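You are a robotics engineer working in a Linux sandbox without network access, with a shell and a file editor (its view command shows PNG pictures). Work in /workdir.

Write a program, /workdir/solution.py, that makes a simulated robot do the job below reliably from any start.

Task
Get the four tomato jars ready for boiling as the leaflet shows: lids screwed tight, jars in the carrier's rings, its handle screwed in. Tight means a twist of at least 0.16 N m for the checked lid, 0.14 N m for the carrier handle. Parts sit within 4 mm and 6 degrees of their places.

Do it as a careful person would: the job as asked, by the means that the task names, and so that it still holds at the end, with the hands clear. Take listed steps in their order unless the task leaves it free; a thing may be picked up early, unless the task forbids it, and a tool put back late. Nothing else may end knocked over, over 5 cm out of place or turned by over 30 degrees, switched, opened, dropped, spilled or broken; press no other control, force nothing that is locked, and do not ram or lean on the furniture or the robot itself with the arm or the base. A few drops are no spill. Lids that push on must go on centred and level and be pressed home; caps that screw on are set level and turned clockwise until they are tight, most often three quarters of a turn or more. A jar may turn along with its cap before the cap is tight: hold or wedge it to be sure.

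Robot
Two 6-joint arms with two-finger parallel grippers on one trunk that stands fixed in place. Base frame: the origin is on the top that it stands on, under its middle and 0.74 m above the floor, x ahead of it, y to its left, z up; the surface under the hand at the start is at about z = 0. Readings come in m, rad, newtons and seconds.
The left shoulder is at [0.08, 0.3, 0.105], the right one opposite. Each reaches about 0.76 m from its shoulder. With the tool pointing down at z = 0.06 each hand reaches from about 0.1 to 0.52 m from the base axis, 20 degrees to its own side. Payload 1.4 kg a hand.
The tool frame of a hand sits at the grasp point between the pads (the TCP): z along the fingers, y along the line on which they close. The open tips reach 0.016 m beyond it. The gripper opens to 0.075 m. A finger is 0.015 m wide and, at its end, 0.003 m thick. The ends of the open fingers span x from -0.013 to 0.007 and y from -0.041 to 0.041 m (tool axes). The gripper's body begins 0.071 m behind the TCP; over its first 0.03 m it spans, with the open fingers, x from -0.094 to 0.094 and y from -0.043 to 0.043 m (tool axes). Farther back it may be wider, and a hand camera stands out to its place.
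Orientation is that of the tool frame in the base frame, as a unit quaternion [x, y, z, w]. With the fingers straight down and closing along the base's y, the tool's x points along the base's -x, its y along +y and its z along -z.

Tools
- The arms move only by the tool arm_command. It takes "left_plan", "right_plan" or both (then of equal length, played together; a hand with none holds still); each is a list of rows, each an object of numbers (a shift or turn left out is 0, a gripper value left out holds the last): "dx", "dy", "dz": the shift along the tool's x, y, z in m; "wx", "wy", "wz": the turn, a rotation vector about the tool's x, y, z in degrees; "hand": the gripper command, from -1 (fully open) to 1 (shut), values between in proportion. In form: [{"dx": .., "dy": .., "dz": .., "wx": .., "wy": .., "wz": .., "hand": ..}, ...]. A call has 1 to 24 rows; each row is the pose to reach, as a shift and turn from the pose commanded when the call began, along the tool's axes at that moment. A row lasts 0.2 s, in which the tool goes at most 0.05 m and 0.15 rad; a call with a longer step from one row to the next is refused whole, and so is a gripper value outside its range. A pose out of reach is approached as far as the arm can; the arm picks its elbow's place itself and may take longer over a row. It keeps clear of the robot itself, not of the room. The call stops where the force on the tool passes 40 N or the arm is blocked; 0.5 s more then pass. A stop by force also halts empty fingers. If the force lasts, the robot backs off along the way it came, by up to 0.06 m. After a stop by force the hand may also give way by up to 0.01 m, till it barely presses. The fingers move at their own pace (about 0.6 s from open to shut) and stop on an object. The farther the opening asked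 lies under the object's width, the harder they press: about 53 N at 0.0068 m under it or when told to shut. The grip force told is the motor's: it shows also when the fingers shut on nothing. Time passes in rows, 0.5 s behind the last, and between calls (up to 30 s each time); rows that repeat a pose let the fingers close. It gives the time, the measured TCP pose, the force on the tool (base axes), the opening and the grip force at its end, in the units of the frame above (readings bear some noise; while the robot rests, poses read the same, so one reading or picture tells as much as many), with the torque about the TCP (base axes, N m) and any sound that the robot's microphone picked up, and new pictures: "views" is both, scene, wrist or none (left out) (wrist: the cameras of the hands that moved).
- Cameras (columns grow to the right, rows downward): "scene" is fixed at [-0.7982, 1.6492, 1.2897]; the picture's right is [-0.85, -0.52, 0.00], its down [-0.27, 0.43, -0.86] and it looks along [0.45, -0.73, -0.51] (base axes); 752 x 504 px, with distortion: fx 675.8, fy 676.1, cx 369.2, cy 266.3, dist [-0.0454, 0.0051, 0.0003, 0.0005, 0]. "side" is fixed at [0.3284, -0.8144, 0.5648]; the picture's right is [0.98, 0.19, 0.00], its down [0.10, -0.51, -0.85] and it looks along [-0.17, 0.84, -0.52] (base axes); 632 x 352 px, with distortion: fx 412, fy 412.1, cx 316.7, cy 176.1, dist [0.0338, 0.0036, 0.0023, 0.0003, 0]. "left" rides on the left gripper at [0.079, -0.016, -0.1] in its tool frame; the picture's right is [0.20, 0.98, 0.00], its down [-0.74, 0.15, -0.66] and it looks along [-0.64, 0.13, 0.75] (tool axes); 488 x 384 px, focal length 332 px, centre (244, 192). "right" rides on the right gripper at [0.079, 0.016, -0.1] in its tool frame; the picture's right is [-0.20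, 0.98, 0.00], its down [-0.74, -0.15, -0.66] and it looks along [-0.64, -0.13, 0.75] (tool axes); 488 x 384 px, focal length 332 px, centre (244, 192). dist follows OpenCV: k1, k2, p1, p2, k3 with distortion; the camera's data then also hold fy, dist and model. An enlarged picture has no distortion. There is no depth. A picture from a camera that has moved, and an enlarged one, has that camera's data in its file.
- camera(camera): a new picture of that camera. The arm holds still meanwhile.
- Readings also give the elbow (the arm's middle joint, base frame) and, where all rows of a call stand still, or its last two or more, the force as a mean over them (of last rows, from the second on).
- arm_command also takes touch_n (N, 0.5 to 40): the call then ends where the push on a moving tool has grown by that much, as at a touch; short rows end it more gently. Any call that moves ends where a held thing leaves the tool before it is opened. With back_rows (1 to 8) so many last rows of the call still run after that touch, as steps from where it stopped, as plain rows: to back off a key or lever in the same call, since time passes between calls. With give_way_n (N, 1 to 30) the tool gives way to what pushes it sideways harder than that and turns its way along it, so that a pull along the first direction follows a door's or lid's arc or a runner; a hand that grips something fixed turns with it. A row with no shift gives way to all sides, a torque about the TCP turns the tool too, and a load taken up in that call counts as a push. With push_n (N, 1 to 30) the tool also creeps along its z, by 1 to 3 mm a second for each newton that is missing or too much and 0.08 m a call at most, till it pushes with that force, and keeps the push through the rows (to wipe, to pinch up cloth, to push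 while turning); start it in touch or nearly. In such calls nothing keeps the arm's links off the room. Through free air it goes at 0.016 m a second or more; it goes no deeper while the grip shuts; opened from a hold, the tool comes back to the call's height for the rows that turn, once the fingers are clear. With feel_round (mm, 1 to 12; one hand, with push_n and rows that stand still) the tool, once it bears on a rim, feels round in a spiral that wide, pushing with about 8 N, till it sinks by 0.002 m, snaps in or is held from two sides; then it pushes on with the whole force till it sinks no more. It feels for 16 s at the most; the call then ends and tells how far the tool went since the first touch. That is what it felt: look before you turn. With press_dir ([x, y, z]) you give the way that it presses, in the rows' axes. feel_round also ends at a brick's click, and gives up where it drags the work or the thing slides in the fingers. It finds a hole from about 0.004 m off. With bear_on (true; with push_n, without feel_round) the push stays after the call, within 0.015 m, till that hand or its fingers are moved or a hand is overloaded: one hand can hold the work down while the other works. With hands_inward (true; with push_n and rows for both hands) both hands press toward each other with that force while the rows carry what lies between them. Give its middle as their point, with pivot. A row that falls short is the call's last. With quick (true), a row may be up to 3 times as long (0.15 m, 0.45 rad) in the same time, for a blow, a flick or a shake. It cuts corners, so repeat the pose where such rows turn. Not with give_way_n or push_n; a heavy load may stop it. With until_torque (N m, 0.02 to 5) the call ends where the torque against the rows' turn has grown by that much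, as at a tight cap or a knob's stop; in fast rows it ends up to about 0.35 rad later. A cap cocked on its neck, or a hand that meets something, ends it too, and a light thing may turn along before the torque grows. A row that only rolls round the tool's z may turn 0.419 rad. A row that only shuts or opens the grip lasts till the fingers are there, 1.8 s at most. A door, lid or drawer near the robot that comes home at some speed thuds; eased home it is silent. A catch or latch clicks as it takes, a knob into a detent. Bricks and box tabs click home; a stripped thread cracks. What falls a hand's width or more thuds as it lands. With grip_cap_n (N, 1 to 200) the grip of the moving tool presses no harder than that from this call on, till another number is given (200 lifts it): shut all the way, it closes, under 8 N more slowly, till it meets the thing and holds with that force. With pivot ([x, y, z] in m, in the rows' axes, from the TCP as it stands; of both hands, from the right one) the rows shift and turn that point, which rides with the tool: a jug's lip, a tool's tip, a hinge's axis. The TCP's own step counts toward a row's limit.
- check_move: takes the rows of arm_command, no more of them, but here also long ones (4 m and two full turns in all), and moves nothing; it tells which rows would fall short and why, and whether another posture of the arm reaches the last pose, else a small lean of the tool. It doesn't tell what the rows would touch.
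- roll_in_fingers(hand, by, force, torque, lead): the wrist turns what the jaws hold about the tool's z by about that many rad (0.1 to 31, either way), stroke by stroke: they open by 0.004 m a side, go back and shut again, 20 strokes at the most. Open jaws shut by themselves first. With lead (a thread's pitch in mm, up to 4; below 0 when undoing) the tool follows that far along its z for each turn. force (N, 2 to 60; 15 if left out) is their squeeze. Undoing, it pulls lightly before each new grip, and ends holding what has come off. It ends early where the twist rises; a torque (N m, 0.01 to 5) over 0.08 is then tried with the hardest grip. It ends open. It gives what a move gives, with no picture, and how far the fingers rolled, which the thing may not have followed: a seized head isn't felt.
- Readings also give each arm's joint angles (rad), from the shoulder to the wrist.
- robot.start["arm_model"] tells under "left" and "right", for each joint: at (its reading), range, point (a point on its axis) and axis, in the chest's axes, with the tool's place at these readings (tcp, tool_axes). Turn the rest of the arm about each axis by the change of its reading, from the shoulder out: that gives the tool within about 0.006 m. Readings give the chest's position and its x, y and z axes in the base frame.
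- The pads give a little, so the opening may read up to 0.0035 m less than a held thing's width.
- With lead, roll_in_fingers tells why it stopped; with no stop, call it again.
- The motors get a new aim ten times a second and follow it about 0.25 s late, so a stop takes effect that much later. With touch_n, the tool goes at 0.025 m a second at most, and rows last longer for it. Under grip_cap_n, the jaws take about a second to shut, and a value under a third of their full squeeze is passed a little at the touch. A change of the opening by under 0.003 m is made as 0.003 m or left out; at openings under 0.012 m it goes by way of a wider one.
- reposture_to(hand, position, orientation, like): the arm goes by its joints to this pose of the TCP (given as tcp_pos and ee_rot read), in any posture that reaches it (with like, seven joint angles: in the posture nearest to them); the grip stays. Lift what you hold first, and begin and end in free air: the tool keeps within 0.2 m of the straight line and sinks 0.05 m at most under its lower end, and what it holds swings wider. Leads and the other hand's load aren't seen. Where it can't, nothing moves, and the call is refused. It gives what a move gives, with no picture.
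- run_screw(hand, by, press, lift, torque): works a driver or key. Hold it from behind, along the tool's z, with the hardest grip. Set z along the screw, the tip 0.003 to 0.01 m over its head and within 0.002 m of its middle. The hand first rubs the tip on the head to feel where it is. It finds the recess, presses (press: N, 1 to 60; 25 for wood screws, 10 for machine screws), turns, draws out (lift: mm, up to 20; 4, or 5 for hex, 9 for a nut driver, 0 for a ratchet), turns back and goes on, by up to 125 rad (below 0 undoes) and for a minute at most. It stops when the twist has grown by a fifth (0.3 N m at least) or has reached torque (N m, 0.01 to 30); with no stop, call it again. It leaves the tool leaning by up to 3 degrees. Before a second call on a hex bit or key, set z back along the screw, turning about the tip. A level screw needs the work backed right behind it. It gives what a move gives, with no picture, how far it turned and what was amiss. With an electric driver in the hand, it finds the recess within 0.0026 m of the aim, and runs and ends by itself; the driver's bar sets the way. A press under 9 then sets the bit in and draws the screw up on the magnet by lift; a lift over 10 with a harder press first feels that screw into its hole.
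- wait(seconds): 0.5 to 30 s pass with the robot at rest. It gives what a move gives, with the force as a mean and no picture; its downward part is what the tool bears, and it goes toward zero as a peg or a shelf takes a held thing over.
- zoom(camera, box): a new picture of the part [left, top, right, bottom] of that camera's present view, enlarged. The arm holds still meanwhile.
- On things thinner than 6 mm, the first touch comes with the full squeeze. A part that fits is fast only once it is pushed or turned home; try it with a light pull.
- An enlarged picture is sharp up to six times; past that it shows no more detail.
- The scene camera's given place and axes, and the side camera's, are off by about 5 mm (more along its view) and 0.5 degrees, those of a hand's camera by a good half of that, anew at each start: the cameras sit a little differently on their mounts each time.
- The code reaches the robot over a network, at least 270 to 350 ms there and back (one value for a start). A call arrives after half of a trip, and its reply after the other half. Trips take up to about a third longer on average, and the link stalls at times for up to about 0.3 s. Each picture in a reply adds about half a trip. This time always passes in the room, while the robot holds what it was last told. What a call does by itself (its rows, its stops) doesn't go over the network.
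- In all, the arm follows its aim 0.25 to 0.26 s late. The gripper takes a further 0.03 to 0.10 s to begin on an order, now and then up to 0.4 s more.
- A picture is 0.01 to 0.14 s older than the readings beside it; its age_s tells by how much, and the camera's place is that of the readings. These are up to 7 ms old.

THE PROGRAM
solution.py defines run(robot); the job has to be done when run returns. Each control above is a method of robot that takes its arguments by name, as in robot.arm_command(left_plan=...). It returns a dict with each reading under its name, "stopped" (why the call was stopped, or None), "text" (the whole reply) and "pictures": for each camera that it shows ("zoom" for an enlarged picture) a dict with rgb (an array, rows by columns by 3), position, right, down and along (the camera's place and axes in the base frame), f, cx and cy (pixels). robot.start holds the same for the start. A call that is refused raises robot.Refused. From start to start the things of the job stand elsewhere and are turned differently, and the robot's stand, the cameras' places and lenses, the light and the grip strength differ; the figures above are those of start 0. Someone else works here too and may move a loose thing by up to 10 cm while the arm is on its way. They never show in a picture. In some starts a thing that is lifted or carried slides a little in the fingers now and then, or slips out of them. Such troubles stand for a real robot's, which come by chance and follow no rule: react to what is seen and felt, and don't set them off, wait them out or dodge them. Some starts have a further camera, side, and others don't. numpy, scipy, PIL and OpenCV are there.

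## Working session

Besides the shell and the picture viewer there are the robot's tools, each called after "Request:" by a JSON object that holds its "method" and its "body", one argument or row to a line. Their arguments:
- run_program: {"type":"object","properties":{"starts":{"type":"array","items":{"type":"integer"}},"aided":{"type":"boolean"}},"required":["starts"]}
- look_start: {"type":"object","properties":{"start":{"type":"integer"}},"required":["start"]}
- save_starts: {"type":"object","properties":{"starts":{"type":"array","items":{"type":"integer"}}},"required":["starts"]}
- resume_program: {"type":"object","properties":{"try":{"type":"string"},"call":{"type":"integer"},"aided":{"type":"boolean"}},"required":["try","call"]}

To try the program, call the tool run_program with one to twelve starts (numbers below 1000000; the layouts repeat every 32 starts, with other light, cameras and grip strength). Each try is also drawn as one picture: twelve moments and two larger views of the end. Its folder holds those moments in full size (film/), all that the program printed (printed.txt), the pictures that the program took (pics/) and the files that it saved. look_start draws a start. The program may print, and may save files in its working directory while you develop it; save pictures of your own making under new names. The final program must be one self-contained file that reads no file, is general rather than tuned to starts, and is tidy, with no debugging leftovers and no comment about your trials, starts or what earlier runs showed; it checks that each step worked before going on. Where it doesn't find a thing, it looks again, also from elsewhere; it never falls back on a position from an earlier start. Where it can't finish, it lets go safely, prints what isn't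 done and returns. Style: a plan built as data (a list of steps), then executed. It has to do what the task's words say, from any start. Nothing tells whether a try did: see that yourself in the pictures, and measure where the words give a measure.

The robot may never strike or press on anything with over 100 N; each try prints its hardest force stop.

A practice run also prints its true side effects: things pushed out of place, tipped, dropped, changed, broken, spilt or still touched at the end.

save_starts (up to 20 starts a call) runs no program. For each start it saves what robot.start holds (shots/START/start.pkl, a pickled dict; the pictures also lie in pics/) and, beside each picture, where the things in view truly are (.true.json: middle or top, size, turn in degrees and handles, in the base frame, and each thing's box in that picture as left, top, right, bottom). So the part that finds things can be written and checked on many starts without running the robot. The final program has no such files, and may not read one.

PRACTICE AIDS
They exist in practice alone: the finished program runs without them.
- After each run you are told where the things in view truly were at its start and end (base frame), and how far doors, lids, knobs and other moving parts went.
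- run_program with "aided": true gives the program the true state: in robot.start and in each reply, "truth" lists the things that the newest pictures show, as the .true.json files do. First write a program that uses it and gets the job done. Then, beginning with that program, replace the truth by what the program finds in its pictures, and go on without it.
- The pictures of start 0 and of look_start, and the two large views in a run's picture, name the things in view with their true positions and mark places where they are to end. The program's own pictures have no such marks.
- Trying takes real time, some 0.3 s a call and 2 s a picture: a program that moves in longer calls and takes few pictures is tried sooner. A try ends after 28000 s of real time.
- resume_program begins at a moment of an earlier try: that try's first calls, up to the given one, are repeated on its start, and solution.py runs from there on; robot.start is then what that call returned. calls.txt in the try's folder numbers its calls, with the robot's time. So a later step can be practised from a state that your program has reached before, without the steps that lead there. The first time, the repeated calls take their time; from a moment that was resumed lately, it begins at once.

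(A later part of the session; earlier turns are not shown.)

```bash
cd /workdir && cat src/i_skill.py
```

```text
from h_plan import *  # DEV
# ---------------------------------------------------------------------------
# Picking up, setting down and screwing
# ---------------------------------------------------------------------------

FAST, SLOW = 0.1, 0.035  # rad a row, along a thread and at its end


def best_hold(cell, arm, thing, places, grip, rise=LIFT):
    """The best of these places for a grip, and the tool's pose there."""
    T, cost = holds(cell, arm, thing, places, grip, rise)
    if np.isinf(cost.min()):
        raise Trouble(f"the {arm.hand} arm has no room for the {thing.kind.name}")
    return places[cost.argmin()], T[cost.argmin()]


def same_hold(T, place, grip):
    """The tool's pose for a grip on a part at this place that is turned most like T."""
    options = place @ turn(2, rad(np.arange(0, 360, 0.25))) @ grip.T
    return options[norm((options - T)[:, :3, :3].reshape(-1, 9)).argmin()]


def room_above(cell, arm, T, rise):
    """A pose above T for the loaded hand: by rise at least, and above the jars if the arm can."""
    poses = lifted(T, np.arange(rise, max(rise, 0.17 - T[2, 3]) + 0.005, 0.01)[:, None])
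    space = Space(arm, cell.shapes(arm), arm.width, arm.held.grip.carrying(arm.held.thing.kind))
    return poses[max(np.cumprod(space.rate(poses, 0.06)[1] > 0.004).sum() - 1, 0)]


def stand_before(cell, arm, grip, T, alone=True):
    if alone:
        cell.park(cell.other(arm))
    with cell.risking(T):
        cell.go(arm, inverse(arm.hand, backed(T, grip.back))[0], grip.opening)


def close_fingers(arm, grip, name):
    arm.set_grip(grip.width - 0.01)
    trace("closed", arm)  # DEV
    if not -0.005 < arm.width - grip.width < 0.002:
        arm.set_grip(grip.opening)
        raise Trouble(f"the fingers did not close on the {name} as they should")


def take_hold(cell, arm, grip, T, name):
    """Move the open hand along its fingers to T, and close it there."""
    with cell.risking(T):
        arm.settle(backed(T, grip.back), 0.002, 4)
        if not arm.feel_toward(T):
            arm.settle(T)
        trace("at grip", arm, T)  # DEV
        if norm((arm.T - T)[:3, 3]) > 0.005:
            raise Trouble(f"the fingers met something on their way to the {name}")
        close_fingers(arm, grip, name)


def open_fingers(arm, grip, push=0):
    """Open, and take back a push at the same time."""
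    arm.send(raised(arm.aim, 0.0002 * push)[None], grip=1 - 2 * grip.opening / OPENING)
    arm.aim = arm.read


def pick_up(cell, arm, thing, grip):
    """Take a part; tells False, with nothing touched, when a last look does not show it where it was."""
    T = best_hold(cell, arm, thing, thing.T[None], grip)[1]
    stand_before(cell, arm, grip, T)
    view = cell.view(arm, thing.at, thing.kind.half + 0.03)
    if thing.in_sight(view) > 0.5:
        shown = follow_up(thing, thing.views + [view])
        trace("last look", thing, shown)  # DEV
        if not shown and (thing.missed_at is None or norm(thing.at - thing.missed_at) > 0.005):
            thing.missed_at = thing.at
            return False
        T = same_hold(T, thing.T, grip)
    take_hold(cell, arm, grip, T, thing.kind.name)
    arm.held = Held(thing, grip.as_it_lies(inv(arm.T) @ thing.T))
    if arm.glide(room_above(cell, arm, arm.T, LIFT), 0.015) not in (None, FELL_SHORT):
        raise Trouble(f"the {thing.kind.name} did not come up")
    return True


def look_in_hand(cell, arm, base=None):
    """Measure anew how the held part sits in the fingers, and where the part below it is, as far as they show."""
    thing, grip = arm.held.thing, arm.held.grip
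    view = cell.view(arm)
    thing.T = view.tool @ inv(grip.T)
    tilt = 0.12 if thing.kind is LID else 0.01
    shown = thing.kind is not HANDLE and thing.in_sight(view) > 0.4 and follow_up(thing, [view], [0.004, 0.004, tilt, tilt], 0.01)
    if thing.kind is LID and (T := fit_checks(view, thing.T)) is not None:
        thing.T, shown = T, True
        trace("checks")  # DEV
    if shown:
        arm.held.grip = grip.as_it_lies(inv(view.tool) @ thing.T)
    trace("in hand", thing, shown, untwist(grip.T @ inv(arm.held.grip.T)) * [1e3, 1e3, 1e3, 57, 57, 57])  # DEV
    if base is not None:
        view.hide(thing.spheres())
        if base.in_sight(view) > 0.35:
            shown = follow_up(base, [view], [0.003, 0.0005, 0.002, 0.002])
            trace("base", base, shown)  # DEV


def bring_over(cell, arm, places, rise=LIFT, base=None):
    """Bring the held part high over the best of these places, which go with the base; returns the tool's goal."""
    thing = arm.held.thing
    cell.park(cell.other(arm))
    for _ in range(3):
        grip, was = arm.held.grip, base and base.at
        place, T = best_hold(cell, arm, thing, places, grip, rise)
        cell.go(arm, inverse(arm.hand, room_above(cell, arm, T, rise))[0])
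        look_in_hand(cell, arm, base)
        if base is not None:
            places = place = pose((base.at - was) * [1, 1, 0]) @ place[None]
        if angle(grip.T[2, :3], arm.held.grip.T[2, :3]) < 0.06:
            break
    T = same_hold(T, place.reshape(4, 4), arm.held.grip)
    arm.settle(raised(T, arm.T[2, 3] - T[2, 3]), 0.002, 2)
    return T


def hover(arm, T, height):
    """Come down to a height over T. Each of the last steps corrects the one before, so no joint has to turn back."""
    if arm.glide(raised(T, min(height + 0.011, arm.T[2, 3] - T[2, 3])), 0.012):
        raise Trouble(f"the {arm.held.thing.kind.name} was stopped on its way down")
    for left in (0.008, 0.0055, 0.0035, 0.002, 0.001, 0.0005, 0):
        arm.settle(raised(T, height + left), 0, 1)
        if left < 0.003 and norm((arm.T - T)[:2, 3]) < 0.0006:
            break
    trace("hover", arm, raised(T, height))  # DEV


def let_go(arm):
    thing, grip = arm.held.thing, arm.held.grip
    thing.T, thing.views, arm.held = arm.T @ inv(grip.T), [], None
    open_fingers(arm, grip)
    arm.glide(backed(thing.T @ grip.T, grip.back), 0.015)
    return thing


def put_down(cell, arm, places):
    """Put the held part on the best of these free places."""
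    T = bring_over(cell, arm, places)
    with cell.risking(T):
        hover(arm, T, 0.014)
        met = arm.lower(T[2, 3] - 0.018)
        trace("down", arm, T, met, arm.held.thing)  # DEV
        if not met or arm.T[2, 3] - T[2, 3] > 0.012:
            raise Trouble(f"the {arm.held.thing.kind.name} did not come to rest where it should")
    let_go(arm)


def land(cell, arm, T, rim):
    """Lower the held part toward T; returns the share of the rim's height by which its highest side stays up."""
    thing, level = arm.held.thing, (T @ inv(arm.held.grip.T))[2, 3]
    if not arm.lower(T[2, 3] - 0.012):
        raise Trouble(f"the {thing.kind.name} met nothing to rest on")
    for push in (10, 0):
        look_in_hand(cell, arm)
        share = (thing.at[2] + thing.kind.radius * norm(thing.T[:2, 2]) - level) / rim
        trace("down", arm, T, thing, round(float(share), 2))  # DEV
        if not push or not 0.25 < share < 0.8:
            return share
        arm.press(push, 5)


def put_home(cell, arm, T, rim, play):
    """Lower the held part into its seat, where the tool is at T. The seat has a rim so high, and so much play.

    A part that lands on the rim is lifted and tried at the likeliest spot that is left; it leans away from the seat."""
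    thing, place = arm.held.thing, (T @ inv(arm.held.grip.T))[:3, 3]
    spots = chart(place, 4 * play, play / 4, place[2]).reshape(-1, 3)
    chance = np.exp(-norm(spots - place) / (0.6 * play))
    with cell.risking(T):
        for k in range(8):
            hover(arm, T, rim + play / 2)
            over = (arm.T @ inv(arm.held.grip.T))[:3, 3]
            if land(cell, arm, T, rim) < 0.5 + 0.03 * k:
                return
            away = (np.array([over, thing.at])[:, None] - spots) * [1, 1, 0]
            chance *= (0.02 + ramp(norm(away).min(0), 0.5 * play, 1.5 * play)) * (0.2 + ramp(unit(away[1]) @ thing.T[:3, 2], 0, 0.1))
            arm.glide(raised(arm.T, 0.014), 0.012)
            T = same_hold(T, pose(spots[chance.argmax()]), arm.held.grip)
            if Space(arm, cell.shapes(arm), arm.held.grip.opening).rate(T[None], 0.005)[1][0] < -0.004:
                break
        raise Trouble(f"the {thing.kind.name} did not go into its place")


def watch_stud(cell, holder, T):
    """Bring the free arm to where it sees the stud while the holder goes down to T; returns its view and the stud's top."""
    arm, near = cell.other(holder), apply(cell.carrier, STUD_TOP * Z)
    low = [robot_shape(holder.hand, inverse(holder.hand, raised(T, by))[0], holder.width) for by in (0, 0.05, 0.1)]
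    tried = np.zeros((0, 1, 3))
    for _ in range(3):
        q = cell.vantage(arm, near, near, (0.27, 0.31, 0.35, 0.4), (0.28, 0.35, 0.43), cell.shapes(arm) + low + holder.held.thing.shapes(),
                         cell.obstacles([holder.held.thing]) + low, lambda ways: 4 * ramp(angle(ways, tried), 0.3, 0.1).sum(0))[1]
        if q is None:
            break
        cell.go(arm, q, OPENING)
        view = cell.view(arm, near + 0.01 * Z, 0.035)
        stud, score = match_edges(view, STUD_END, near, 0.008)
        trace("stud", (stud, stud - near, view.T[:3, 3] - near), round(float(score), 2))  # DEV
        if score > 0.35:
            return view, stud
        tried = np.r_[tried, [[view.T[:3, 3] - near]]]
    raise Trouble("did not get to see the stud")


def set_on_stud(cell, arm, T):
    """Lower the held handle to T under the other arm's eye. Where its socket lands on top of the stud, aim better."""
    watcher, knob = cell.other(arm), apply(T @ inv(arm.held.grip.T), arm.held.grip.height * Z)
    empty, stud = watch_stud(cell, arm, T)

    def socket_at(*heights):
        """For each height of its end over the stud's top, how far the socket is seen beside the stud, and how clearly."""
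        view = cell.view(watcher, apply(cell.carrier, (STUD_TOP + 0.01) * Z), 0.035)
        found = [match_edges(view, SOCKET_END, stud + height * Z, 0.018, empty) for height in heights]
        trace("socket", *[w for socket, score in found for w in ((socket - stud) * 1e3, round(float(score), 2))])  # DEV
        if max(score for _, score in found) < 0.1:
            raise Trouble("lost sight of the handle's socket")
        return [((socket - stud) * [1, 1, 0], score) for socket, score in found]

    def landing():
        """How far beside the stud the socket has landed, and whether it looks sunk onto it."""
        (off, on_top), (sunk_off, sunk) = socket_at(0, THREAD_TOP - STUD_TOP)
        return off, sunk > on_top and norm(sunk_off) < 0.003

    def swung(T, off):
        """The handle can only swing about its knob in the fingers, so that is how it is steered."""
        return pose(knob) @ twist(np.r_[0, 0, 0, np.cross(Z, off) / (knob[2] - THREAD_TOP)]) @ pose(-knob) @ T

    def sink(height, lead):
        """Press down from this height over T, aiming so far ahead, as far as the handle goes."""
        while True:
            arm.play(raised(T, height - np.array([[0.002], [lead]])))
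            was, height = height, arm.T[2, 3] - T[2, 3]
            trace("rub", 0, np.zeros(2), np.zeros(2), (arm.T - T)[:3, 3] * 1e3, arm.held.thing)  # DEV
            if height > was - 0.0008 or height < -0.01:
                return height

    if arm.feel_toward(raised(T, 0.018), 0.012):
        raise Trouble("the handle met something on its way down")
    hover(arm, T, 0.016)
    T, top, creep = swung(T, socket_at(0.008)[0][0]), 0.008, np.zeros(3)
    for k in range(20):
        arm.play(raised(T, top + np.array([[0.012], [0.01], [0.006], [0.003]])))
        height = sink(top + 0.002, 0.0075)
        off, sunk = landing()
        top = max(height, top)
        if not sunk and norm(off) < 0.003:
            arm.play(pose(0.002 * np.r_[CIRCLE[::8], CIRCLE[::8], [0 * Z]] + (height - 0.005) * Z) @ T)
            was, height = height, sink(height, 0.013 - 2 * norm(off))
            sunk = height < was - 0.002 and landing()[1]
        if sunk and height < top - 0.004:
            return cell.park(watcher)
        arm.play(raised(T, top + np.array([[0.004], [0.01]])))
        creep += 0.3 * (k > 0) * np.clip(off, -0.003, 0.003)
        T = swung(T, 0.7 * off + creep)
    raise Trouble("the handle did not find its stud")


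def fetch(cell, thing, goals, rise=LIFT):
    """Take a part in such a grip that it can be brought to a goal, after putting it down as often as that needs.

    A lying jar whose ends can't be seen is first laid in the open."""
    for _ in range(7):
        arm = first_move(cell, thing, goals, rise)[1] if thing.views else cell.nearer_arm(thing.at)
        if not cell.inspect(arm, thing, 3):
            raise Trouble(f"the {thing.kind.name} is no longer where it was")
        known = thing.kind is not JAR or thing.upright or thing.mouth_seen
        aims = goals if known else free_places(cell, thing, JAR.rests[1], 40)
        cost, arm, grip, place = first_move(cell, thing, aims, rise, known)
        trace("plan", thing, round(cost, 2), arm.hand, (GRIPS[thing.kind] + CRAMPED_GRIPS[thing.kind] + WEDGED_GRIPS[thing.kind]).index(grip), None if place is None else (place[:3, 3], place[:3, 2]))  # DEV
        if np.isinf(cost):
            break
        if pick_up(cell, arm, thing, grip):
            if place is None and known:
                return arm
            put_down(cell, arm, aims if place is None else place[None])
    raise Trouble(f"found no way to bring the {thing.kind.name} to its place")


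def about(point, angles):
    """Turns about the upright axis through a point."""
    return pose(point) @ turn(2, angles) @ pose(-point)


def stroke(arm, grip, length, pace, push, torque):
    """Press the gripped part down and turn it clockwise; returns how far, and whether the torque ended it."""
    arm.press(push, 3 + push // 7)
    start = arm.T
    angles = np.linspace(0, -length, min(int(np.ceil(abs(length) / pace)), 23) + 1)[1:]
    stopped = arm.play(about((start @ inv(grip.T))[:3, 3], angles) @ start, until_torque=torque, **arm.pressing(push))
    turned = start[:3, :3] @ arm.T[:3, :3].T
    trace("stroke", arm, round(float(np.degrees(np.arctan2(turned[1, 0], turned[0, 0])))), stopped and stopped[:60])  # DEV
    return np.arctan2(turned[1, 0], turned[0, 0]), bool(stopped) and "torque" in stopped


def screw(cell, thing, strokes, most, push, torques, give, helper=None):
    """Screw a part down, by `most` rad at most; tells whether it came to a stop.

    A stroke has to end on the first torque, and a further one on the second with no more than some give (rad)."""
    arm, grip, first, length = strokes
    trace("strokes", arm.hand, round(float(np.degrees(np.arctan2(grip.T[0, 2], -grip.T[2, 2])))), round(float(np.degrees(length))))  # DEV
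    stand_before(cell, arm, grip, first, not helper)
    take_hold(cell, arm, grip, first, thing.kind.name)
    stops = 0
    while True:
        step = SLOW if stops or helper else FAST
        turned, stopped = stroke(arm, grip, min(length, 22 * step, most + 0.1), step, push, torques[stops > 0])
        tight = stopped and stops > 0 and turned < give * stops
        stops = stopped * (1 + stops * bool(turned < 0.3))
        thing.turned, most = thing.turned + turned, most - max(turned, 0.2)
        open_fingers(arm, grip, push)
        if helper:
            helper.take_readings(arm.reply)
            if helper.width < 2 * JAR_R - 0.007:
                raise Trouble("the jar slipped out of the fingers that held it still")
        if tight or most < 0:
            break
        arm.play(about(thing.at, np.linspace(-turned, 0, int(abs(turned) / 0.135) + 2)) @ first)
        arm.settle(first, 0.001)
        close_fingers(arm, grip, thing.kind.name)
    arm.glide(backed(about(thing.at, -turned) @ first, grip.back), 0.015)
    return tight
```

```bash
cd /workdir && cat src/j_main.py
```

```text
from i_skill import *  # DEV
# ---------------------------------------------------------------------------
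# The steps of the job
# ---------------------------------------------------------------------------

SET_HEIGHT = {JAR: PLATE_H + JAR_H / 2, LID: 0.091, HANDLE: 0.084}
TIGHT_HEIGHT = {LID: 0.087, HANDLE: 0.078}
LID_TURN, HANDLE_TURN = rad(280), rad(8 * 360)
LID_TORQUES, HANDLE_TORQUES = (0.3, 0.55), (0.25, 0.32)  # N m, with a margin for the friction of the joints
STUD = "stud"
TRIES = 7


@contextlib.contextmanager
def reported(aim):
    """Print a trouble that comes up on the way to an aim, and go on."""
    try:
        yield
    except Trouble as trouble:
        print(f"Trying to {aim}: {trouble}.")
        trace("TROUBLE", aim, trouble)  # DEV


def seat_pose(cell, kind, seat):
    """Where a part is when it has just been set in its place."""
    if kind is LID:
        under = cell.seated(JAR, seat).at
    else:
        under = apply(cell.carrier, cell.rings[seat] if kind is JAR else np.zeros(3))
    return pose([*under[:2], SET_HEIGHT[kind]])


def open_seats(cell):
    """The kinds and seats that could take a part now."""
    seats = [(LID if cell.seated(JAR, k) else JAR, k) for k in range(len(RINGS)) if not cell.seated(LID, k)]
    return seats or [(HANDLE, STUD)] * (not cell.seated(HANDLE, STUD))


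def map_table(cell):
    """Find the carrier, calibrate both arms on it, and find all else."""
    for arm in cell.arms:
        arm.errors = ERROR_MEAN.copy()
        if arm.T[2, 3] < 0.15:
            arm.follow([arm.q, arm.q - [0, 0.35, 0, 0, 0, 0]])
    views = cell.survey(0.12 * (cell.surveys > 0))
    sightings = list(filter(None, (sight_carrier(view, [0.3, 0], 0.28) for view in views if view.q[0] > 0)))
    if not sightings:
        raise Trouble("did not find the carrier")
    guess = laid_flat(max(sightings, key=lambda sighting: sighting.holes.sum()).carrier())
    cell.carrier, sightings = calibrate(cell.arms, sightings, guess)
    cell.calibrate_arms(sightings)
    for arm in cell.arms:
        arm.white = white_of([view for view in views if view.arm is arm])
    for view in views:
        view.refresh()
    cell.leaflet = find_leaflet(views)
    if cell.leaflet is None:
        raise Trouble("did not find the leaflet")
    cell.boards, cell.trivets = find_boards(views), find_trivet(views)
    cell.rings = RINGS[np.argsort(-norm(apply(cell.carrier, RINGS) - foot("left")))]
    find_parts(cell, views)


def find_parts(cell, views):
    """Find the loose parts in these pictures; while some are missing, in new ones from other places."""
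    likely = [(kind, seat_pose(cell, kind, seat)) for kind, seat in open_seats(cell)]
    try:
        for shaken in (0.12, 0.2, None):
            if cell.take_stock(views, likely) or shaken is None:
                break
            views = cell.survey(shaken)
    finally:
        cell.mapped = True
    for kind, seat in open_seats(cell):
        for thing in cell.loose(kind):
            if norm(thing.at - seat_pose(cell, kind, seat)[:3, 3]) < 0.012:
                with reported(f"see if the {kind.name} has got to its place"):
                    confirm(cell, cell.nearer_arm(thing.at), thing, seat)


def choose(cell, kind, goal, rise=LIFT):
    """The loose part to take next: of those that are easy to bring, the one nearest to the carrier."""
    things = sorted(cell.loose(kind), key=lambda thing: norm(thing.at - cell.carrier[:3, 3]))
    if not things:
        raise Trouble(f"did not find a loose {kind.name}")
    costs = []
    for thing in things[:len(things) * (len(things) > 1)]:
        costs.append(first_move(cell, thing, goal[None], rise)[0])
        if costs[-1] < (2.5 if norm(thing.at - cell.carrier[:3, 3]) < 0.16 else 1) * RELAY_COST:
            return thing
    return things[np.argmin(costs or [0])]


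def confirm(cell, arm, thing, seat):
    """Look whether a part that was let go sits upright in its place."""
    place = seat_pose(cell, thing.kind, seat)
    thing.T, thing.seat = place, seat
    there = False
    try:
        seen = cell.inspect(arm, thing, 3)
        off = thing.at - place[:3, 3]
        there = (seen and norm(off[:2]) < (0.009 if thing.kind is HANDLE else 0.005) and angle(thing.T[:3, 2], Z) < 0.1
                 and (-0.005 < off[2] < 0.008 if thing.kind is JAR else -0.009 < off[2] < 0.004))
        trace("confirm", thing, seen, there, off * 1e3)  # DEV
    finally:
        thing.seat = seat if there else None
    if not there:
        raise Trouble(f"the {thing.kind.name} does not sit in its place")
    thing.T = pose([*thing.at[:2], place[2, 3]])


def measure(cell, arm, thing):
    """Measure anew where a seated part is, with the jar under a lid; returns the height that it was seen at."""
    stack = [(other, other.at[2]) for other in cell.things if other.seat == thing.seat]
    if not cell.inspect(arm, thing, 4):
        thing.seat = None
        raise Trouble(f"the {thing.kind.name} is no longer where it was")
    trace("again", thing)  # DEV
    x, y, height = thing.at
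    for other, z in stack:
        other.T = pose([x, y, z])
    return height


def measure_load(cell, arm):
    """Measure all four jars anew, and place the carrier by them."""
    tops = [cell.seated(LID, k) or cell.seated(JAR, k) for k in range(len(RINGS))]
    for top in tops:
        measure(cell, arm, top)
    places = np.array([top.at for top in tops]) * [1, 1, 0]
    cell.carrier = pose(places.mean(0), rot(2, np.arctan2(np.cross(cell.rings, places)[:, 2].sum(), (cell.rings * places).sum())))


def look_again(cell, arm, thing):
    """Measure a seated part anew, and the whole load if it has shifted."""
    was = thing.at
    height = measure(cell, arm, thing)
    if norm((thing.at - was)[:2]) > 0.0045 and thing.kind is not HANDLE:
        measure_load(cell, arm)
    return height


def follow_carrier(cell):
    """Look where the carrier stands now, until a picture shows it where it is expected."""
    seen = np.zeros((0, 1, 3))
    for _ in range(5):
        mark = Thing(LID, pose(apply(cell.carrier, cell.empty_rings().mean(0) + PLATE_H * Z)))
        view = cell.look_at(cell.nearer_arm(mark.at), mark, lambda ways: 4 * ramp(angle(ways, seen), 0.3, 0.1).sum(0), (0.05, 0.15, 0.3), True)
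        seen = np.r_[seen, [[view.T[:3, 3] - mark.at]]]
        was, (carrier, holes) = cell.carrier, cell.carrier_in(view)
        trace("ring", untwist(inv(was) @ carrier)[[0, 1, 5]] * [1e3, 1e3, 57], round(holes, 1))  # DEV
        if holes > 4:
            cell.move_carrier(carrier)
            if norm((carrier - was)[:3, 3]) < 0.008:
                return
    raise Trouble("the carrier is no longer where it was")


def seat_jar(cell, seat):
    follow_carrier(cell)
    place = seat_pose(cell, JAR, seat)
    arm = fetch(cell, choose(cell, JAR, place), place[None])
    T = bring_over(cell, arm, place[None])
    carrier, holes = cell.carrier_in(cell.view(arm))
    trace("under", untwist(inv(cell.carrier) @ carrier)[[0, 1, 5]] * [1e3, 1e3, 57], round(holes, 1))  # DEV
    if holes < -2 or holes > 4 and norm((carrier - cell.carrier)[:3, 3]) > 0.006:
        follow_carrier(cell)
        T = bring_over(cell, arm, seat_pose(cell, JAR, seat)[None])
    put_home(cell, arm, T, RING_TOP - PLATE_H, 0.004)
    confirm(cell, arm, let_go(arm), seat)


def set_lid(cell, seat):
    jar = cell.seated(JAR, seat)
    lid = choose(cell, LID, seat_pose(cell, LID, seat))
    if all(norm((other.at - jar.at)[:2]) > JAR_R for other in cell.loose(LID)):
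        look_again(cell, cell.nearer_arm(lid.at), jar)
    places = seat_pose(cell, LID, seat)[None]
    arm = fetch(cell, lid, places)
    put_home(cell, arm, bring_over(cell, arm, places, base=jar), 0.006, 0.002)
    confirm(cell, arm, let_go(arm), seat)


def run_lid_down(cell, seat):
    """Pressed down, the jar stays still until the lid is nearly tight."""
    lid = cell.seated(LID, seat)
    lid.T = pose([*lid.at[:2], TIGHT_HEIGHT[LID]])
    arm = plan_strokes(cell, lid, LID_TURNS)[0]
    look_again(cell, arm, lid)
    screw(cell, lid, plan_strokes(cell, lid, LID_TURNS), LID_TURN - lid.turned, 20, (0.16, 0.16), 0.3)
    lid.down = True


def tighten_lid(cell, seat):
    """One hand holds the jar while the other turns the lid."""
    lid, jar = cell.seated(LID, seat), cell.seated(JAR, seat)
    look_again(cell, cell.nearer_arm(lid.at), lid)
    (helper, pinch, T), strokes = plan_held_strokes(cell, lid, jar)
    stand_before(cell, helper, pinch, T)
    take_hold(cell, helper, pinch, T, "jar")
    trace("pinched", jar, np.array([-unit(helper.T[:3, 2] * [1, 1, 0]) @ (helper.T - T)[:3, 3]]) * 1e3)  # DEV
    with cell.risking(T):
        tight = screw(cell, lid, strokes, 2 * np.pi, 8, LID_TORQUES, 0.09, helper)
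    cell.park(cell.other(helper))
    open_fingers(helper, pinch)
    helper.glide(backed(T, pinch.back), 0.015)
    check_tight(cell, cell.other(helper), lid, tight)


def check_tight(cell, arm, thing, tight):
    """A part is tight if the torque ended its turning, and it is seen to be down on its seat."""
    if not tight:
        raise Trouble(f"the {thing.kind.name} turns on and on")
    if look_again(cell, arm, thing) > TIGHT_HEIGHT[thing.kind] + 0.003:
        raise Trouble(f"the {thing.kind.name} is not seen to be screwed home")
    thing.tight = True


def set_handle(cell, seat):
    rise = 0.095
    handle = choose(cell, HANDLE, seat_pose(cell, HANDLE, seat), rise)
    measure_load(cell, cell.nearer_arm(handle.at))
    places = seat_pose(cell, HANDLE, seat)[None]
    arm = fetch(cell, handle, places, rise)
    set_on_stud(cell, arm, bring_over(cell, arm, places, rise))
    confirm(cell, arm, let_go(arm), seat)


def tighten_handle(cell, seat):
    handle = cell.seated(HANDLE, seat)
    handle.T = pose([*handle.at[:2], (SET_HEIGHT[HANDLE] + TIGHT_HEIGHT[HANDLE]) / 2])
    arm = plan_strokes(cell, handle, KNOB_TURNS)[0]
    look_again(cell, arm, handle)
    tight = screw(cell, handle, plan_strokes(cell, handle, KNOB_TURNS), HANDLE_TURN, 5, HANDLE_TORQUES, 0.2)
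    check_tight(cell, arm, handle, tight)


def unload(cell, arm):
    """Put what a hand holds on a free place; failing that, on whatever is under it."""
    thing = arm.held.thing
    for rest in 3 * thing.kind.rests:
        with reported(f"put the {thing.kind.name} down"):
            if arm.held:
                arm.glide(room_above(cell, arm, arm.T, LIFT), 0.015)
                put_down(cell, arm, free_places(cell, thing, rest, 150))
    if arm.held:
        arm.lower(0)
        let_go(arm)


def clear_hands(cell):
    """Put down what is held, and draw both arms back."""
    for arm in cell.arms:
        with reported(f"clear the {arm.hand} hand"):
            if arm.held:
                unload(cell, arm)
            elif arm.T[2, 3] < 0.16:
                arm.set_grip(max(arm.width, min(arm.width + 0.016, OPENING)))
                ways = np.array([backed(arm.T, 0.05), backed(arm.T, 0.025), raised(arm.T, 0.03), arm.T])
                arm.glide(ways[np.argmax(arm.reach(ways)[1] > 0.01)], 0.015)
    for arm in cell.arms:
        with reported(f"draw the {arm.hand} arm back"):
            cell.park(arm)


def recover(cell):
    """After a trouble, empty the hands and look over the whole table again."""
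    clear_hands(cell)
    if cell.rings is None:
        return
    cell.mapped = False
    views = cell.survey()
    if len(cell.empty_rings()):
        carrier, hits, misses = max((track_carrier(view, cell.carrier, cell.empty_rings()) for view in views), key=lambda found: found[1])
        carrier = carrier if hits > 5 else None
    else:
        carrier = find_full_carrier(views, cell.carrier)
    trace("carrier", None if carrier is None else untwist(inv(cell.carrier) @ carrier)[[0, 1, 5]] * [1e3, 1e3, 57])  # DEV
    if carrier is not None and norm((carrier - cell.carrier)[:3, 3]) > 0.012:
        cell.move_carrier(carrier)
    find_parts(cell, views)


class Step:
    def __init__(self, name, act, done, *args):
        self.name, self.act, self.done, self.args = name, act, done, args
        self.tries = 0


def make_plan():
    def is_(kind, state):
        return lambda cell, seat: bool(getattr(cell.seated(kind, seat), state, False))
    plan = [Step("find the carrier and the parts", map_table, lambda cell: cell.rings is not None)]
    plan += [Step(f"stand jar {k + 1} in its ring", seat_jar, is_(JAR, "upright"), k) for k in range(4)]
    for k in range(4):
        plan += [Step(f"set lid {k + 1} on its jar", set_lid, is_(LID, "upright"), k),
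                 Step(f"screw lid {k + 1} down", run_lid_down, is_(LID, "down"), k),
                 Step(f"tighten lid {k + 1}", tighten_lid, is_(LID, "tight"), k)]
    return plan + [Step("set the handle on its stud", set_handle, is_(HANDLE, "upright"), STUD),
                   Step("screw the handle tight", tighten_handle, is_(HANDLE, "tight"), STUD)]


def carry_out(cell, plan):
    """Do the first step that is not done, again and again; returns the steps that remain."""
    while True:
        remaining = [step for step in plan if not step.done(cell, *step.args)]
        if not remaining or remaining[0].tries == TRIES:
            return remaining
        step = remaining[0]
        step.tries += 1
        trace("STEP", step.name)  # DEV
        with reported(step.name):
            step.act(cell, *step.args)
            continue
        with reported("find the parts again"):
            recover(cell)


def run(robot):
    cell = Cell(robot)
    remaining = carry_out(cell, make_plan())
    clear_hands(cell)
    print("Not done: " + "; ".join(step.name for step in remaining) if remaining else "All done.")
```

```bash
cd /workdir && cat src/c_arm.py src/d_calib.py; cat dev/u4.py dev/u5.py dev/st.py
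```

```text
from b_space import *  # DEV
# ---------------------------------------------------------------------------
# An arm with its camera. Poses are true ones; the arm's errors are taken out here.
# ---------------------------------------------------------------------------

# Joint offsets (6), joint give for each N m (6), camera mount (6), shift and turn of the work space (6).
ERROR_MEAN = np.r_[np.zeros(6), rad([0, 0.06, 0.13, 0.45, 1.0, 0.8]), np.zeros(12)]
ERROR_SPREAD = np.r_[rad([0.5, 0.5, 0.5, 4, 2, 2.5]), rad([1e-3, 0.04, 0.07, 0.2, 0.3, 0.3]),
                     0.003, 0.003, 0.003, rad([0.3, 0.3, 0.3]), 0.02, 0.007, 0.004, rad([0.4, 1.0, 0.4])]
HOME = np.array([0, 0.433, 1.27, 1.44, 1.566, 0])
FELL_SHORT = "out of reach"


class Trouble(Exception):
    """A step did not work out."""


class NoWay(Trouble):
    """An arm can't get to where it is wanted."""


def camera_pose(picture):
    axes = np.column_stack([picture["right"], picture["down"], picture["along"]])
    return pose(picture["position"], Rotation.from_matrix(axes).as_matrix())


class View:
    """A picture from a hand's camera."""

    def __init__(self, arm, picture):
        self.arm, self.load, self.width = arm, arm.load, arm.width
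        self.rgb, self.f = picture["rgb"], picture["f"]
        self.centre = np.array([picture["cx"], picture["cy"]]) - 0.5
        self.free = self.open_area().astype(np.uint8) * 255
        self.q = inverse(arm.hand, camera_pose(picture) @ inv(arm.given_mount))[0]
        self.refresh()

    def refresh(self):
        self.tool = self.arm.true_pose(self.q, self.load)
        self.T = self.tool @ self.arm.mount

    def project(self, points, T=None):
        T = self.T if T is None else T
        p = (points - T[:3, 3]) @ T[:3, :3]
        return p[..., :2] / np.maximum(p[..., 2:], 1e-3) * self.f + self.centre

    def rays(self, pixels):
        p = (np.asarray(pixels, float) - self.centre) / self.f
        return unit(np.concatenate([p, np.ones(p.shape[:-1] + (1,))], -1) @ self.T[:3, :3].T)

    def on_level(self, pixels, height):
        rays = self.rays(pixels)
        return self.T[:3, 3] + rays * (height - self.T[2, 3]) / np.minimum(rays[..., 2:], -1e-3)

    def open_area(self):
        """The pixels that the hand itself leaves free."""
        hidden = np.zeros(self.rgb.shape[:2], np.uint8)
        n = len(FINGER)
        for part in np.split(hand_spheres(self.arm.hand, self.width)[:2 * n + 12], [n, 2 * n]):
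            hull = np.vstack([part[:, :3] + (part[:, 3:] + 0.001) * d for d in np.r_[np.eye(3), -np.eye(3)]])
            hull = hull[apply(inv(self.arm.mount), hull)[:, 2] > 0.01]
            pixels = self.project(hull, self.arm.mount).astype(np.int32)
            cv2.fillConvexPoly(hidden, cv2.convexHull(pixels), 1)
        return hidden == 0

    def hide(self, spheres):
        """Mark the pixels that these spheres (rows of x, y, z, radius) cover."""
        for *centre, radius in spheres:
            way = np.array(centre) - self.T[:3, 3]
            if angle(way, self.T[:3, 2]) + np.arcsin(min(radius / norm(way), 1)) < 1.45:
                rim = apply(frame(centre, way), radius * CIRCLE[::4] / np.sqrt(1 - (radius / norm(way)) ** 2))
                cv2.fillConvexPoly(self.free, self.project(rim).astype(np.int32), 0)


class Arm:
    def __init__(self, robot, hand):
        self.robot, self.hand = robot, hand
        self.errors = ERROR_MEAN.copy()
        self.held, self.white = None, np.ones(3)
        self.take_readings(robot.start)
        self.aim = self.read
        self.trim = np.zeros(6)
        self.lens = robot.start["pictures"][hand]
        self.given_mount = inv(self.read) @ camera_pose(self.lens)

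    def take_readings(self, reply):
        def get(name):
            return np.array(reply[f"{self.hand}_{name}"])
        self.read = pose(get("tcp_pos"), Rotation.from_quat(get("ee_rot")).as_matrix())
        self.force, self.torque = get("force"), get("torque")
        self.width, self.grip_force = float(get("width")), float(get("grip_force"))

    def joint_error(self, q, load, errors):
        J, tcp = jacobian(self.hand, q)
        drift = np.concatenate([errors[18:21] + np.cross(errors[21:], tcp - [0.4, 0.3 * SIDE[self.hand], 0.13]),
                                np.broadcast_to(errors[21:], tcp.shape)], -1)
        Jt = np.swapaxes(J, -1, -2)
        dq = (Jt @ np.linalg.solve(J @ Jt + 1e-5 * np.eye(6), drift[..., None]))[..., 0]
        dq = dq * 0.15 / np.maximum(np.abs(dq).max(-1, keepdims=True), 0.15)
        return errors[:6] + errors[6:12] * gravity_torque(self.hand, q, load) + dq

    def true_pose(self, q, load, errors=None):
        return forward(self.hand, q + self.joint_error(q, load, self.errors if errors is None else errors))

    @property
    def load(self):
        return self.held.thing.kind.weight if self.held else 0.0

    @property
    def mount(self):
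        return self.given_mount @ twist(self.errors[12:18])

    @property
    def T(self):
        return self.true_pose(inverse(self.hand, self.read)[0], self.load)

    @property
    def q(self):
        return inverse(self.hand, self.T)[0]

    def read_joints(self, q, rounds=5):
        """What the joints read when they truly are at q."""
        read = q
        for _ in range(rounds):
            read = q - self.joint_error(read, self.load, self.errors)
        return read

    def reach(self, T):
        """True joint angles for tool poses, and how far they and their readings stay from a limit."""
        q, slack = inverse(self.hand, T)
        near = slack > 0
        if near.any():
            read = self.read_joints(q[near], 2)
            slack[near] = np.minimum(slack[near], np.minimum(read - Q_MIN, Q_MAX - read).min(-1))
        return q, slack

    def send(self, aims, grip=None, **options):
        """Play rows to the given motor aims; returns why they were stopped, or None."""
        for first in range(0, len(aims), 24):
            part = aims[first:first + 24]
            steps = untwist(inv(self.aim) @ part) * np.r_[np.ones(3), np.full(3, np.degrees(1))]
            rows = [dict(zip(("dx", "dy", "dz", "wx", "wy", "wz"), map(float, step))) for step in steps]
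            if grip is not None:
                rows[0]["hand"] = float(np.clip(grip, -1, 1))
            try:
                self.reply = self.robot.arm_command(**{self.hand + "_plan": rows}, **options)
            except self.robot.Refused as refusal:
                raise Trouble(f"a move was refused: {refusal}")
            self.take_readings(self.reply)
            stopped = self.reply["stopped"] or (FELL_SHORT if FELL_SHORT in self.reply["text"] else None)
            self.aim = part[-1]
            if stopped or "push_n" in options:
                self.aim, self.trim = self.read, np.zeros(6)
            if self.held and self.width < self.held.grip.width - 0.006:
                name, self.held = self.held.thing.kind.name, None
                raise Trouble(f"the {name} slipped out of the fingers")
            if stopped:
                return stopped
        return None

    def play(self, poses, **options):
        """Go through true poses, one a row."""
        aims = forward(self.hand, np.clip(self.read_joints(inverse(self.hand, poses)[0]) + self.trim, Q_MIN, Q_MAX))
        return self.send(np.concatenate([between(self.aim, aims[0], 0.048, 0.145), aims[1:]]), **options)

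    def glide(self, T, step=0.02, **options):
        return self.play(between(self.T, T, step), **options)

    def follow(self, way, step=0.04, grip=None):
        """Go along the corners of a way in joint space, starting and ending gently; tells whether it got there."""
        q = np.vstack([np.linspace(a, b, 40) for a, b in zip(way, way[1:])])
        moves = untwist(inv(forward(self.hand, q[:-1])) @ forward(self.hand, q[1:]))
        rows = np.maximum.reduce([norm(moves[:, :3]) / step, norm(moves[:, 3:]) / 0.135,
                                  np.abs(np.diff(q, axis=0)).max(1) / 0.2])
        along = np.r_[0, np.cumsum(rows)]
        marks = np.r_[np.linspace(0.5, along[-1] - 0.4, int(np.ceil(along[-1])) + 1) if along[-1] > 1 else [], along[-1]]
        poses = forward(self.hand, np.column_stack([np.interp(marks, along, column) for column in q.T]))
        self.trim = np.zeros(6)
        stopped = self.play(poses, grip=grip)
        if stopped and stopped != FELL_SHORT:
            raise Trouble(f"the {self.hand} arm was stopped on its way: {stopped}")
        self.aim = self.aim @ twist(0.4 * untwist(inv(self.aim) @ self.read))
        return np.abs(self.q - way[-1]).max() < 0.15

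    def settle(self, T, within=0.0008, tries=7):
        """Make up for sag and friction until the readings say that the tool is at T, or that it presses on something.

        Joints that stick and then jump get smaller corrections, and more tolerance, with each try."""
        for k in range(tries):
            off = untwist(inv(self.T) @ T)
            if max(norm(off[:3]), norm(off[3:]) / 12) < within + 0.0005 * max(k - 2, 0) or self.force @ unit((self.T - T)[:3, 3]) > 17:
                return
            self.trim = np.clip(inverse(self.hand, self.aim)[0] - inverse(self.hand, self.read)[0], -0.1, 0.1)
            if self.play((self.T @ twist(off * (1 if k < 2 else 0.6)))[None]) not in (None, FELL_SHORT):
                raise Trouble(f"the {self.hand} arm met something")

    def feel_toward(self, T, step=0.005):
        """Go slowly to T; tells whether something was met. Friction stops the arm too, so it tries again after a stop."""
        touch, left = 12, np.inf
        while self.glide(T, step, touch_n=touch):
            was, left = left, norm((self.T - T)[:3, 3])
            if left > was - 0.003 or "other arm" in self.reply["text"]:
                return True
            touch, step = 16, 0.0025
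        return False

    def pressing(self, force):
        return {"push_n": force, "press_dir": [float(v) for v in -self.T[2, :3]]}

    def press(self, force, rows):
        """Push down with a force for so many rows; returns how far the tool sank."""
        height = self.T[2, 3]
        self.send(np.array(rows * [self.aim]), **self.pressing(force))
        return height - self.T[2, 3]

    def lower(self, floor):
        """Sink under a light push; tells whether the tool came to rest above this height."""
        while self.T[2, 3] > floor:
            if self.press(4, 14) < 0.002:
                return True
        return False

    def set_grip(self, width, **options):
        self.send(self.aim[None], grip=1 - 2 * width / OPENING, **options)

    def look(self, at=None, radius=0.0):
        """A picture; enlarged round a point if one is given."""
        if at is not None:
            p = apply(inv(self.T @ self.mount), at)
            full = self.lens
            size = np.array(full["rgb"].shape[1::-1])
            half = size / 2 * max(2 * radius * full["f"] / p[2] / size[1], 1 / 5)
            if p[2] > 0 and half[0] < 0.45 * size[0]:
                mid = np.clip(p[:2] / p[2] * full["f"] + [full["cx"], full["cy"]], half, size - half)
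                corners = [int(v) for v in np.r_[mid - half, mid + half]]
                return View(self, self.robot.zoom(camera=self.hand, box=corners)["pictures"]["zoom"])
        return View(self, self.robot.camera(camera=self.hand)["pictures"][self.hand])
from c_arm import *  # DEV
# ---------------------------------------------------------------------------
# The carrier's drain holes: they place the carrier and calibrate the arms
# ---------------------------------------------------------------------------


def sample(image, pixels, border=0):
    """The picture's values at a 2-d array of pixel positions."""
    pixels = np.clip(pixels, -9, 9999).astype(np.float32)
    return cv2.remap(image, pixels[..., 0], pixels[..., 1], cv2.INTER_LINEAR, borderValue=(border,) * 4)


def chart(centre, half, cell, height):
    """The points of a level square, as rows (y) of columns (x)."""
    x, y = np.meshgrid(np.arange(-half, half, cell) + centre[0], np.arange(-half, half, cell) + centre[1])
    return np.stack([x, y, np.full_like(x, height)], -1)


def peaks(score, size, least):
    """Rows and columns of the local maxima, the strongest first."""
    top = (score >= cv2.dilate(score, np.ones((size, size), np.uint8))) & (score > least)
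    rows, columns = np.nonzero(top)
    order = np.argsort(-score[rows, columns])
    return rows[order], columns[order]


def dark_spots(view, centre, half):
    """Pixels of hole-sized dark spots on a grey ground."""
    cell = 0.0006
    points = chart(centre, half, cell, PLATE_H)
    pixels = view.project(points)
    flat = sample(view.rgb.astype(np.float32), pixels)
    seen = cv2.erode(sample(view.free, pixels), np.ones((11, 11))) > 250
    light = np.log(flat.mean(-1) + 10)
    soft = cv2.GaussianBlur(light, (0, 0), 1.3)
    around = [np.roll(soft, (round(8.5 * np.sin(a)), round(8.5 * np.cos(a))), (0, 1)) for a in np.arange(12) * np.pi / 6]
    contrast = np.min(around, 0) - cv2.GaussianBlur(light, (0, 0), 2.2)
    ground = cv2.GaussianBlur(flat, (0, 0), 6)
    grey = (ground[..., 0] - ground[..., 2]) < 0.33 * ground[..., 0]
    spots = []
    for row, column in list(zip(*peaks(contrast * (seen & grey), 11, 0.1)))[:80]:
        near = np.s_[row - 8:row + 9, column - 8:column + 9]
        if soft[near].shape == (17, 17):
            depth = np.clip((soft[row, column] + contrast[row, column] - soft[near]) / contrast[row, column] - 0.25, 0, 0.5)
            depth *= norm(np.moveaxis(np.mgrid[-8:9, -8:9], 0, -1)) < 8.3
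            if depth.sum() > 15:
                spots.append((points[near] * depth[..., None]).sum((0, 1)) / depth.sum())
    return view.project(np.reshape(spots, (-1, 3)))


class Sighting:
    """The camera's pose in the carrier's frame, as the holes in one picture give it."""

    def __init__(self, view, camera, weight, holes):
        self.view, self.camera, self.weight, self.holes = view, camera, weight, holes

    def carrier(self, like=None):
        """The carrier's pose; of its two alike turns the one nearer to a given pose."""
        if like is not None and (self.view.T @ inv(self.camera))[:3, 0] @ like[:3, 0] < 0:
            self.camera = turn(2, np.pi) @ self.camera
        return self.view.T @ inv(self.camera)


def laid_flat(T, height=0.0):
    return pose([T[0, 3], T[1, 3], height], rot(2, np.arctan2(T[1, 0], T[0, 0])))


def sight_carrier(view, near, half=0.14, least=13):
    spots = dark_spots(view, near, half)
    if len(spots) < least:
        return None
    flat = view.on_level(spots, PLATE_H)
    flat_tree, pixel_tree = cKDTree(flat), cKDTree(spots)
    guesses = []
    for yaw in rad(np.arange(0, 180, 4)):
        model = HOLES @ rot(2, yaw).T
        middles = (flat[:, None] - model[::7]).reshape(-1, 3)
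        votes = np.exp(-(flat_tree.query(middles[:, None] + model, distance_upper_bound=0.012)[0] / 0.005) ** 2).sum(1)
        guesses += [(votes[k], pose(middles[k], rot(2, yaw))) for k in np.argsort(-votes)[:3]]
    scale = view.f / norm(view.T[:3, 3] - flat.mean(0))
    best = None
    for _, guess in sorted(guesses, key=lambda g: -g[0])[:10]:
        camera, shift = inv(guess) @ view.T, np.zeros(6)
        for tolerance in (0.007, 0.004, 0.002, 0.001):
            gap, match = pixel_tree.query(view.project(HOLES, camera @ twist(shift)))
            used = gap < max(tolerance * scale, 1.0)
            if used.sum() < 0.6 * least:
                break

            def misfit(x):
                pixels = view.project(HOLES[used], camera @ twist(x)) - spots[match[used]]
                return np.r_[pixels.ravel() / np.hypot(0.25, 0.00012 * scale), x / 0.1]
            fit = least_squares(misfit, shift, method="lm")
            shift = fit.x
        else:
            rings = len(set(np.nonzero(used)[0] // 7))
            score = used.sum() - 0.1 * fit.cost
            if used.sum() >= least and rings >= 3 and (best is None or score > best[0]):
                best = score, camera @ twist(shift), fit.jac, used
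    if best is None:
        return None
    _, camera, jacobian, used = best
    doubt = inv(jacobian.T @ jacobian) + np.diag(np.r_[np.full(3, 0.0004), np.full(3, rad(0.1))] ** 2)
    sighting = Sighting(view, camera, np.linalg.cholesky(inv(doubt)).T, used)
    return sighting if angle(sighting.carrier()[:3, 2], Z) < rad(12) else None


def track_carrier(view, carrier, rings):
    """The carrier's likeliest pose after a shift; how many holes of these empty rings show there, and how many fail to."""
    spots = view.on_level(dark_spots(view, carrier[:3, 3], 0.2), PLATE_H)
    tree, holes = cKDTree(np.r_[spots, [Z]]), (rings[:, None] + RING_HOLES).reshape(-1, 3)

    def best(options, blur):
        points = apply(options, holes)
        hit = np.exp(-(tree.query(points, distance_upper_bound=0.01)[0] / blur) ** 2)
        hits, misses = hit.sum(1), ((1 - hit) * (sample(view.free, view.project(points)) > 250)).sum(1)
        change = untwist(inv(carrier) @ options)
        k = np.argmax(hits - 0.5 * misses - 12 * norm(change[:, :3]) - 1.2 * np.abs(change[:, 5]))
        return options[k], hits[k], misses[k]
    turned = pose(R=carrier[:3, :3]) @ turn(2, rad(np.arange(-24, 25, 4)))
    options = pose(spots * [1, 1, 0])[:, None, None] @ turned[:, None] @ pose(-rings)
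    found = best(np.r_[[carrier], options.reshape(-1, 4, 4)], 0.005)
    for step in (0.001, 0.0003):
        x, y, arc = grid(*[step * np.arange(-5, 6)] * 3)
        found = best(found[0] @ pose(np.column_stack([x, y, 0 * x]), rot(2, arc / 0.06)), 2 * step + 0.0013)
    return found


def calibrate(arms, sightings, carrier):
    """Fit the arms' errors and the carrier's pose to the sightings; those that don't agree are left out."""
    n = len(ERROR_MEAN)
    for sighting in sightings:
        sighting.carrier(carrier)
    sightings = sorted(sightings, key=lambda s: arms.index(s.view.arm))

    def misfit(x):
        C = carrier @ twist(np.r_[x[0], x[1], 0, 0, 0, x[2]])
        parts, priors = [], [x[3:]]
        for arm, z in zip(arms, x[3:].reshape(-1, n)):
            errors = ERROR_MEAN + ERROR_SPREAD * z
            group = [s for s in sightings if s.view.arm is arm]
            tools = arm.true_pose(np.array([HOME] + [s.view.q for s in group]), 0.0, errors)
            priors.append((tools[0] - forward(arm.hand, HOME))[:3, 3] / 0.002)
            if group:
                off = untwist(inv(C @ np.array([s.camera for s in group])) @ tools[1:] @ arm.given_mount @ twist(errors[12:18]))
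                off = np.einsum("nij,nj->ni", np.array([s.weight for s in group]), off)
                parts.append((off / (1 + (norm(off)[:, None] / 6) ** 2) ** 0.25).ravel())
        return np.concatenate(parts + priors)
    x = np.r_[np.zeros(3), *[(arm.errors - ERROR_MEAN) / ERROR_SPREAD for arm in arms]]
    while sightings:
        x = least_squares(misfit, x, method="lm", ftol=1e-4).x
        worst = norm(misfit(x)[:6 * len(sightings)].reshape(-1, 6))
        if worst.max() < 6:
            break
        del sightings[worst.argmax()]
    for arm, z in zip(arms, x[3:].reshape(-1, n)):
        arm.errors = ERROR_MEAN + ERROR_SPREAD * z
    for sighting in sightings:
        sighting.view.refresh()
    return carrier @ twist(np.r_[x[0], x[1], 0, 0, 0, x[2]]), sightings
from dv import *
from st import load
import re
for run,times in [('18',None),('22',None),('5',None),('8',None),('1',None)]:
    V=views('038_start'+run);N=open(f'/workdir/runs/038_start{run}/notes.txt').read().split('\n')
    ends=[int(l.split()[2][1:]) for l in N if len(l.split())>3 and l.split()[3]=='carrier']
    for e in ends[2:5]:
        W=V[e-22:e];T={tuple(x['centre']):x['tilt'] for v in W for x in v.truth or [] if x['name']=='checked lid' and x['tilt']>40}
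        o=[]
        for t in candidates(W,lambda p:p[...,0]<0.5):
            if t.kind is LID and not t.upright:
                g,s=refit(t,W);o.append(f"{(t.at*1e3).round()}t{np.degrees(angle(t.T[:3,2],Z)):.0f}h{np.degrees(np.arctan2(t.T[1,2],t.T[0,2])):.0f}:{s:.2f}")
        print(run,e,T,*o)
from dv import *
import e_see
S=[]
for run,ks in [('18',[3]),('22',[2]),('5',[3,4]),('8',[2])]:
    V=views('038_start'+run);N=open(f'/workdir/runs/038_start{run}/notes.txt').read().split('\n')
    ends=[int(l.split()[2][1:]) for l in N if len(l.split())>3 and l.split()[3]=='carrier']
    for k in ks:
        W=V[ends[k]-22:ends[k]];T={tuple(x['centre']):x['tilt'] for v in W for x in v.truth or [] if x['name']=='checked lid' and x['tilt']>40}
        print(run,[(t.at[:2]*1e3).round() for t in candidates(W,lambda p:p[...,0]<0.5) if t.kind is LID and not t.upright])
        for p,t in T.items(): S.append((W,np.array(p),t))
    if run=='22': S.append(([V[292],V[293]],np.array([0.217,-0.267,0.016]),180))
    if run=='5': S.append(([V[320],V[389],V[315]],np.array([0.365,-0.002,0.006]),180))
for lo,hi,top in [(0.13,0.29,0.006),(0.11,0.24,0.006),(0.1,0.2,0.006),(0.13,0.29,0.002),(0.11,0.24,0.003),(0.2,0.33,-0.0059)]:
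    LID_SIDE[0]=(LID_R,-0.006,top,lambda t:ramp(t.wood,lo,hi));o=[]
    for W,p,tt in S:
        t=Thing(LID,frame(p+[0.003,-0.002,0.003],-Z if tt>100 else rot(2,rad(-34))[:,0]));g,s=refit(t,W)
        o.append(f"{((t.at-p)*1e3).round().astype(int)}t{np.degrees(angle(t.T[:3,2],Z))-tt:.0f}:{s:.2f}")
    print(lo,hi,top,*o)
import sys,glob,pickle
sys.path[:0]=['/workdir/src','/workdir/dev']
from devrun import *
def load(run,t=None):
    fs=sorted(glob.glob(f"/workdir/runs/{run.replace('_','_start')}/state_*.pkl"),key=lambda f:float(f.split('state_')[1][:-4]))
    f=fs[-1] if t is None else min(fs,key=lambda f:abs(float(f.split('state_')[1][:-4])-t))
    return U(open(f,'rb')).load()[0]
if __name__=='__main__':
    for d in sorted(glob.glob(f'/workdir/runs/{sys.argv[1]}_start*')):
        s=d.split('start')[-1]
        c=load(sys.argv[1]+'_'+s)
        L=pickle.load(open(d+'/log.pkl','rb'))
        T={}
        for e in L[:100]:
            for x in e.get('truth') or []:
                if 'board' in x['name']: T[tuple(x['centre'][:2])]=x['yaw']
        print(s,[(tuple((B[:2,3]*1e3).round().astype(int).tolist()),round(float(np.degrees(np.arctan2(B[1,0],B[0,0]))))) for B in c.boards],T)
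```

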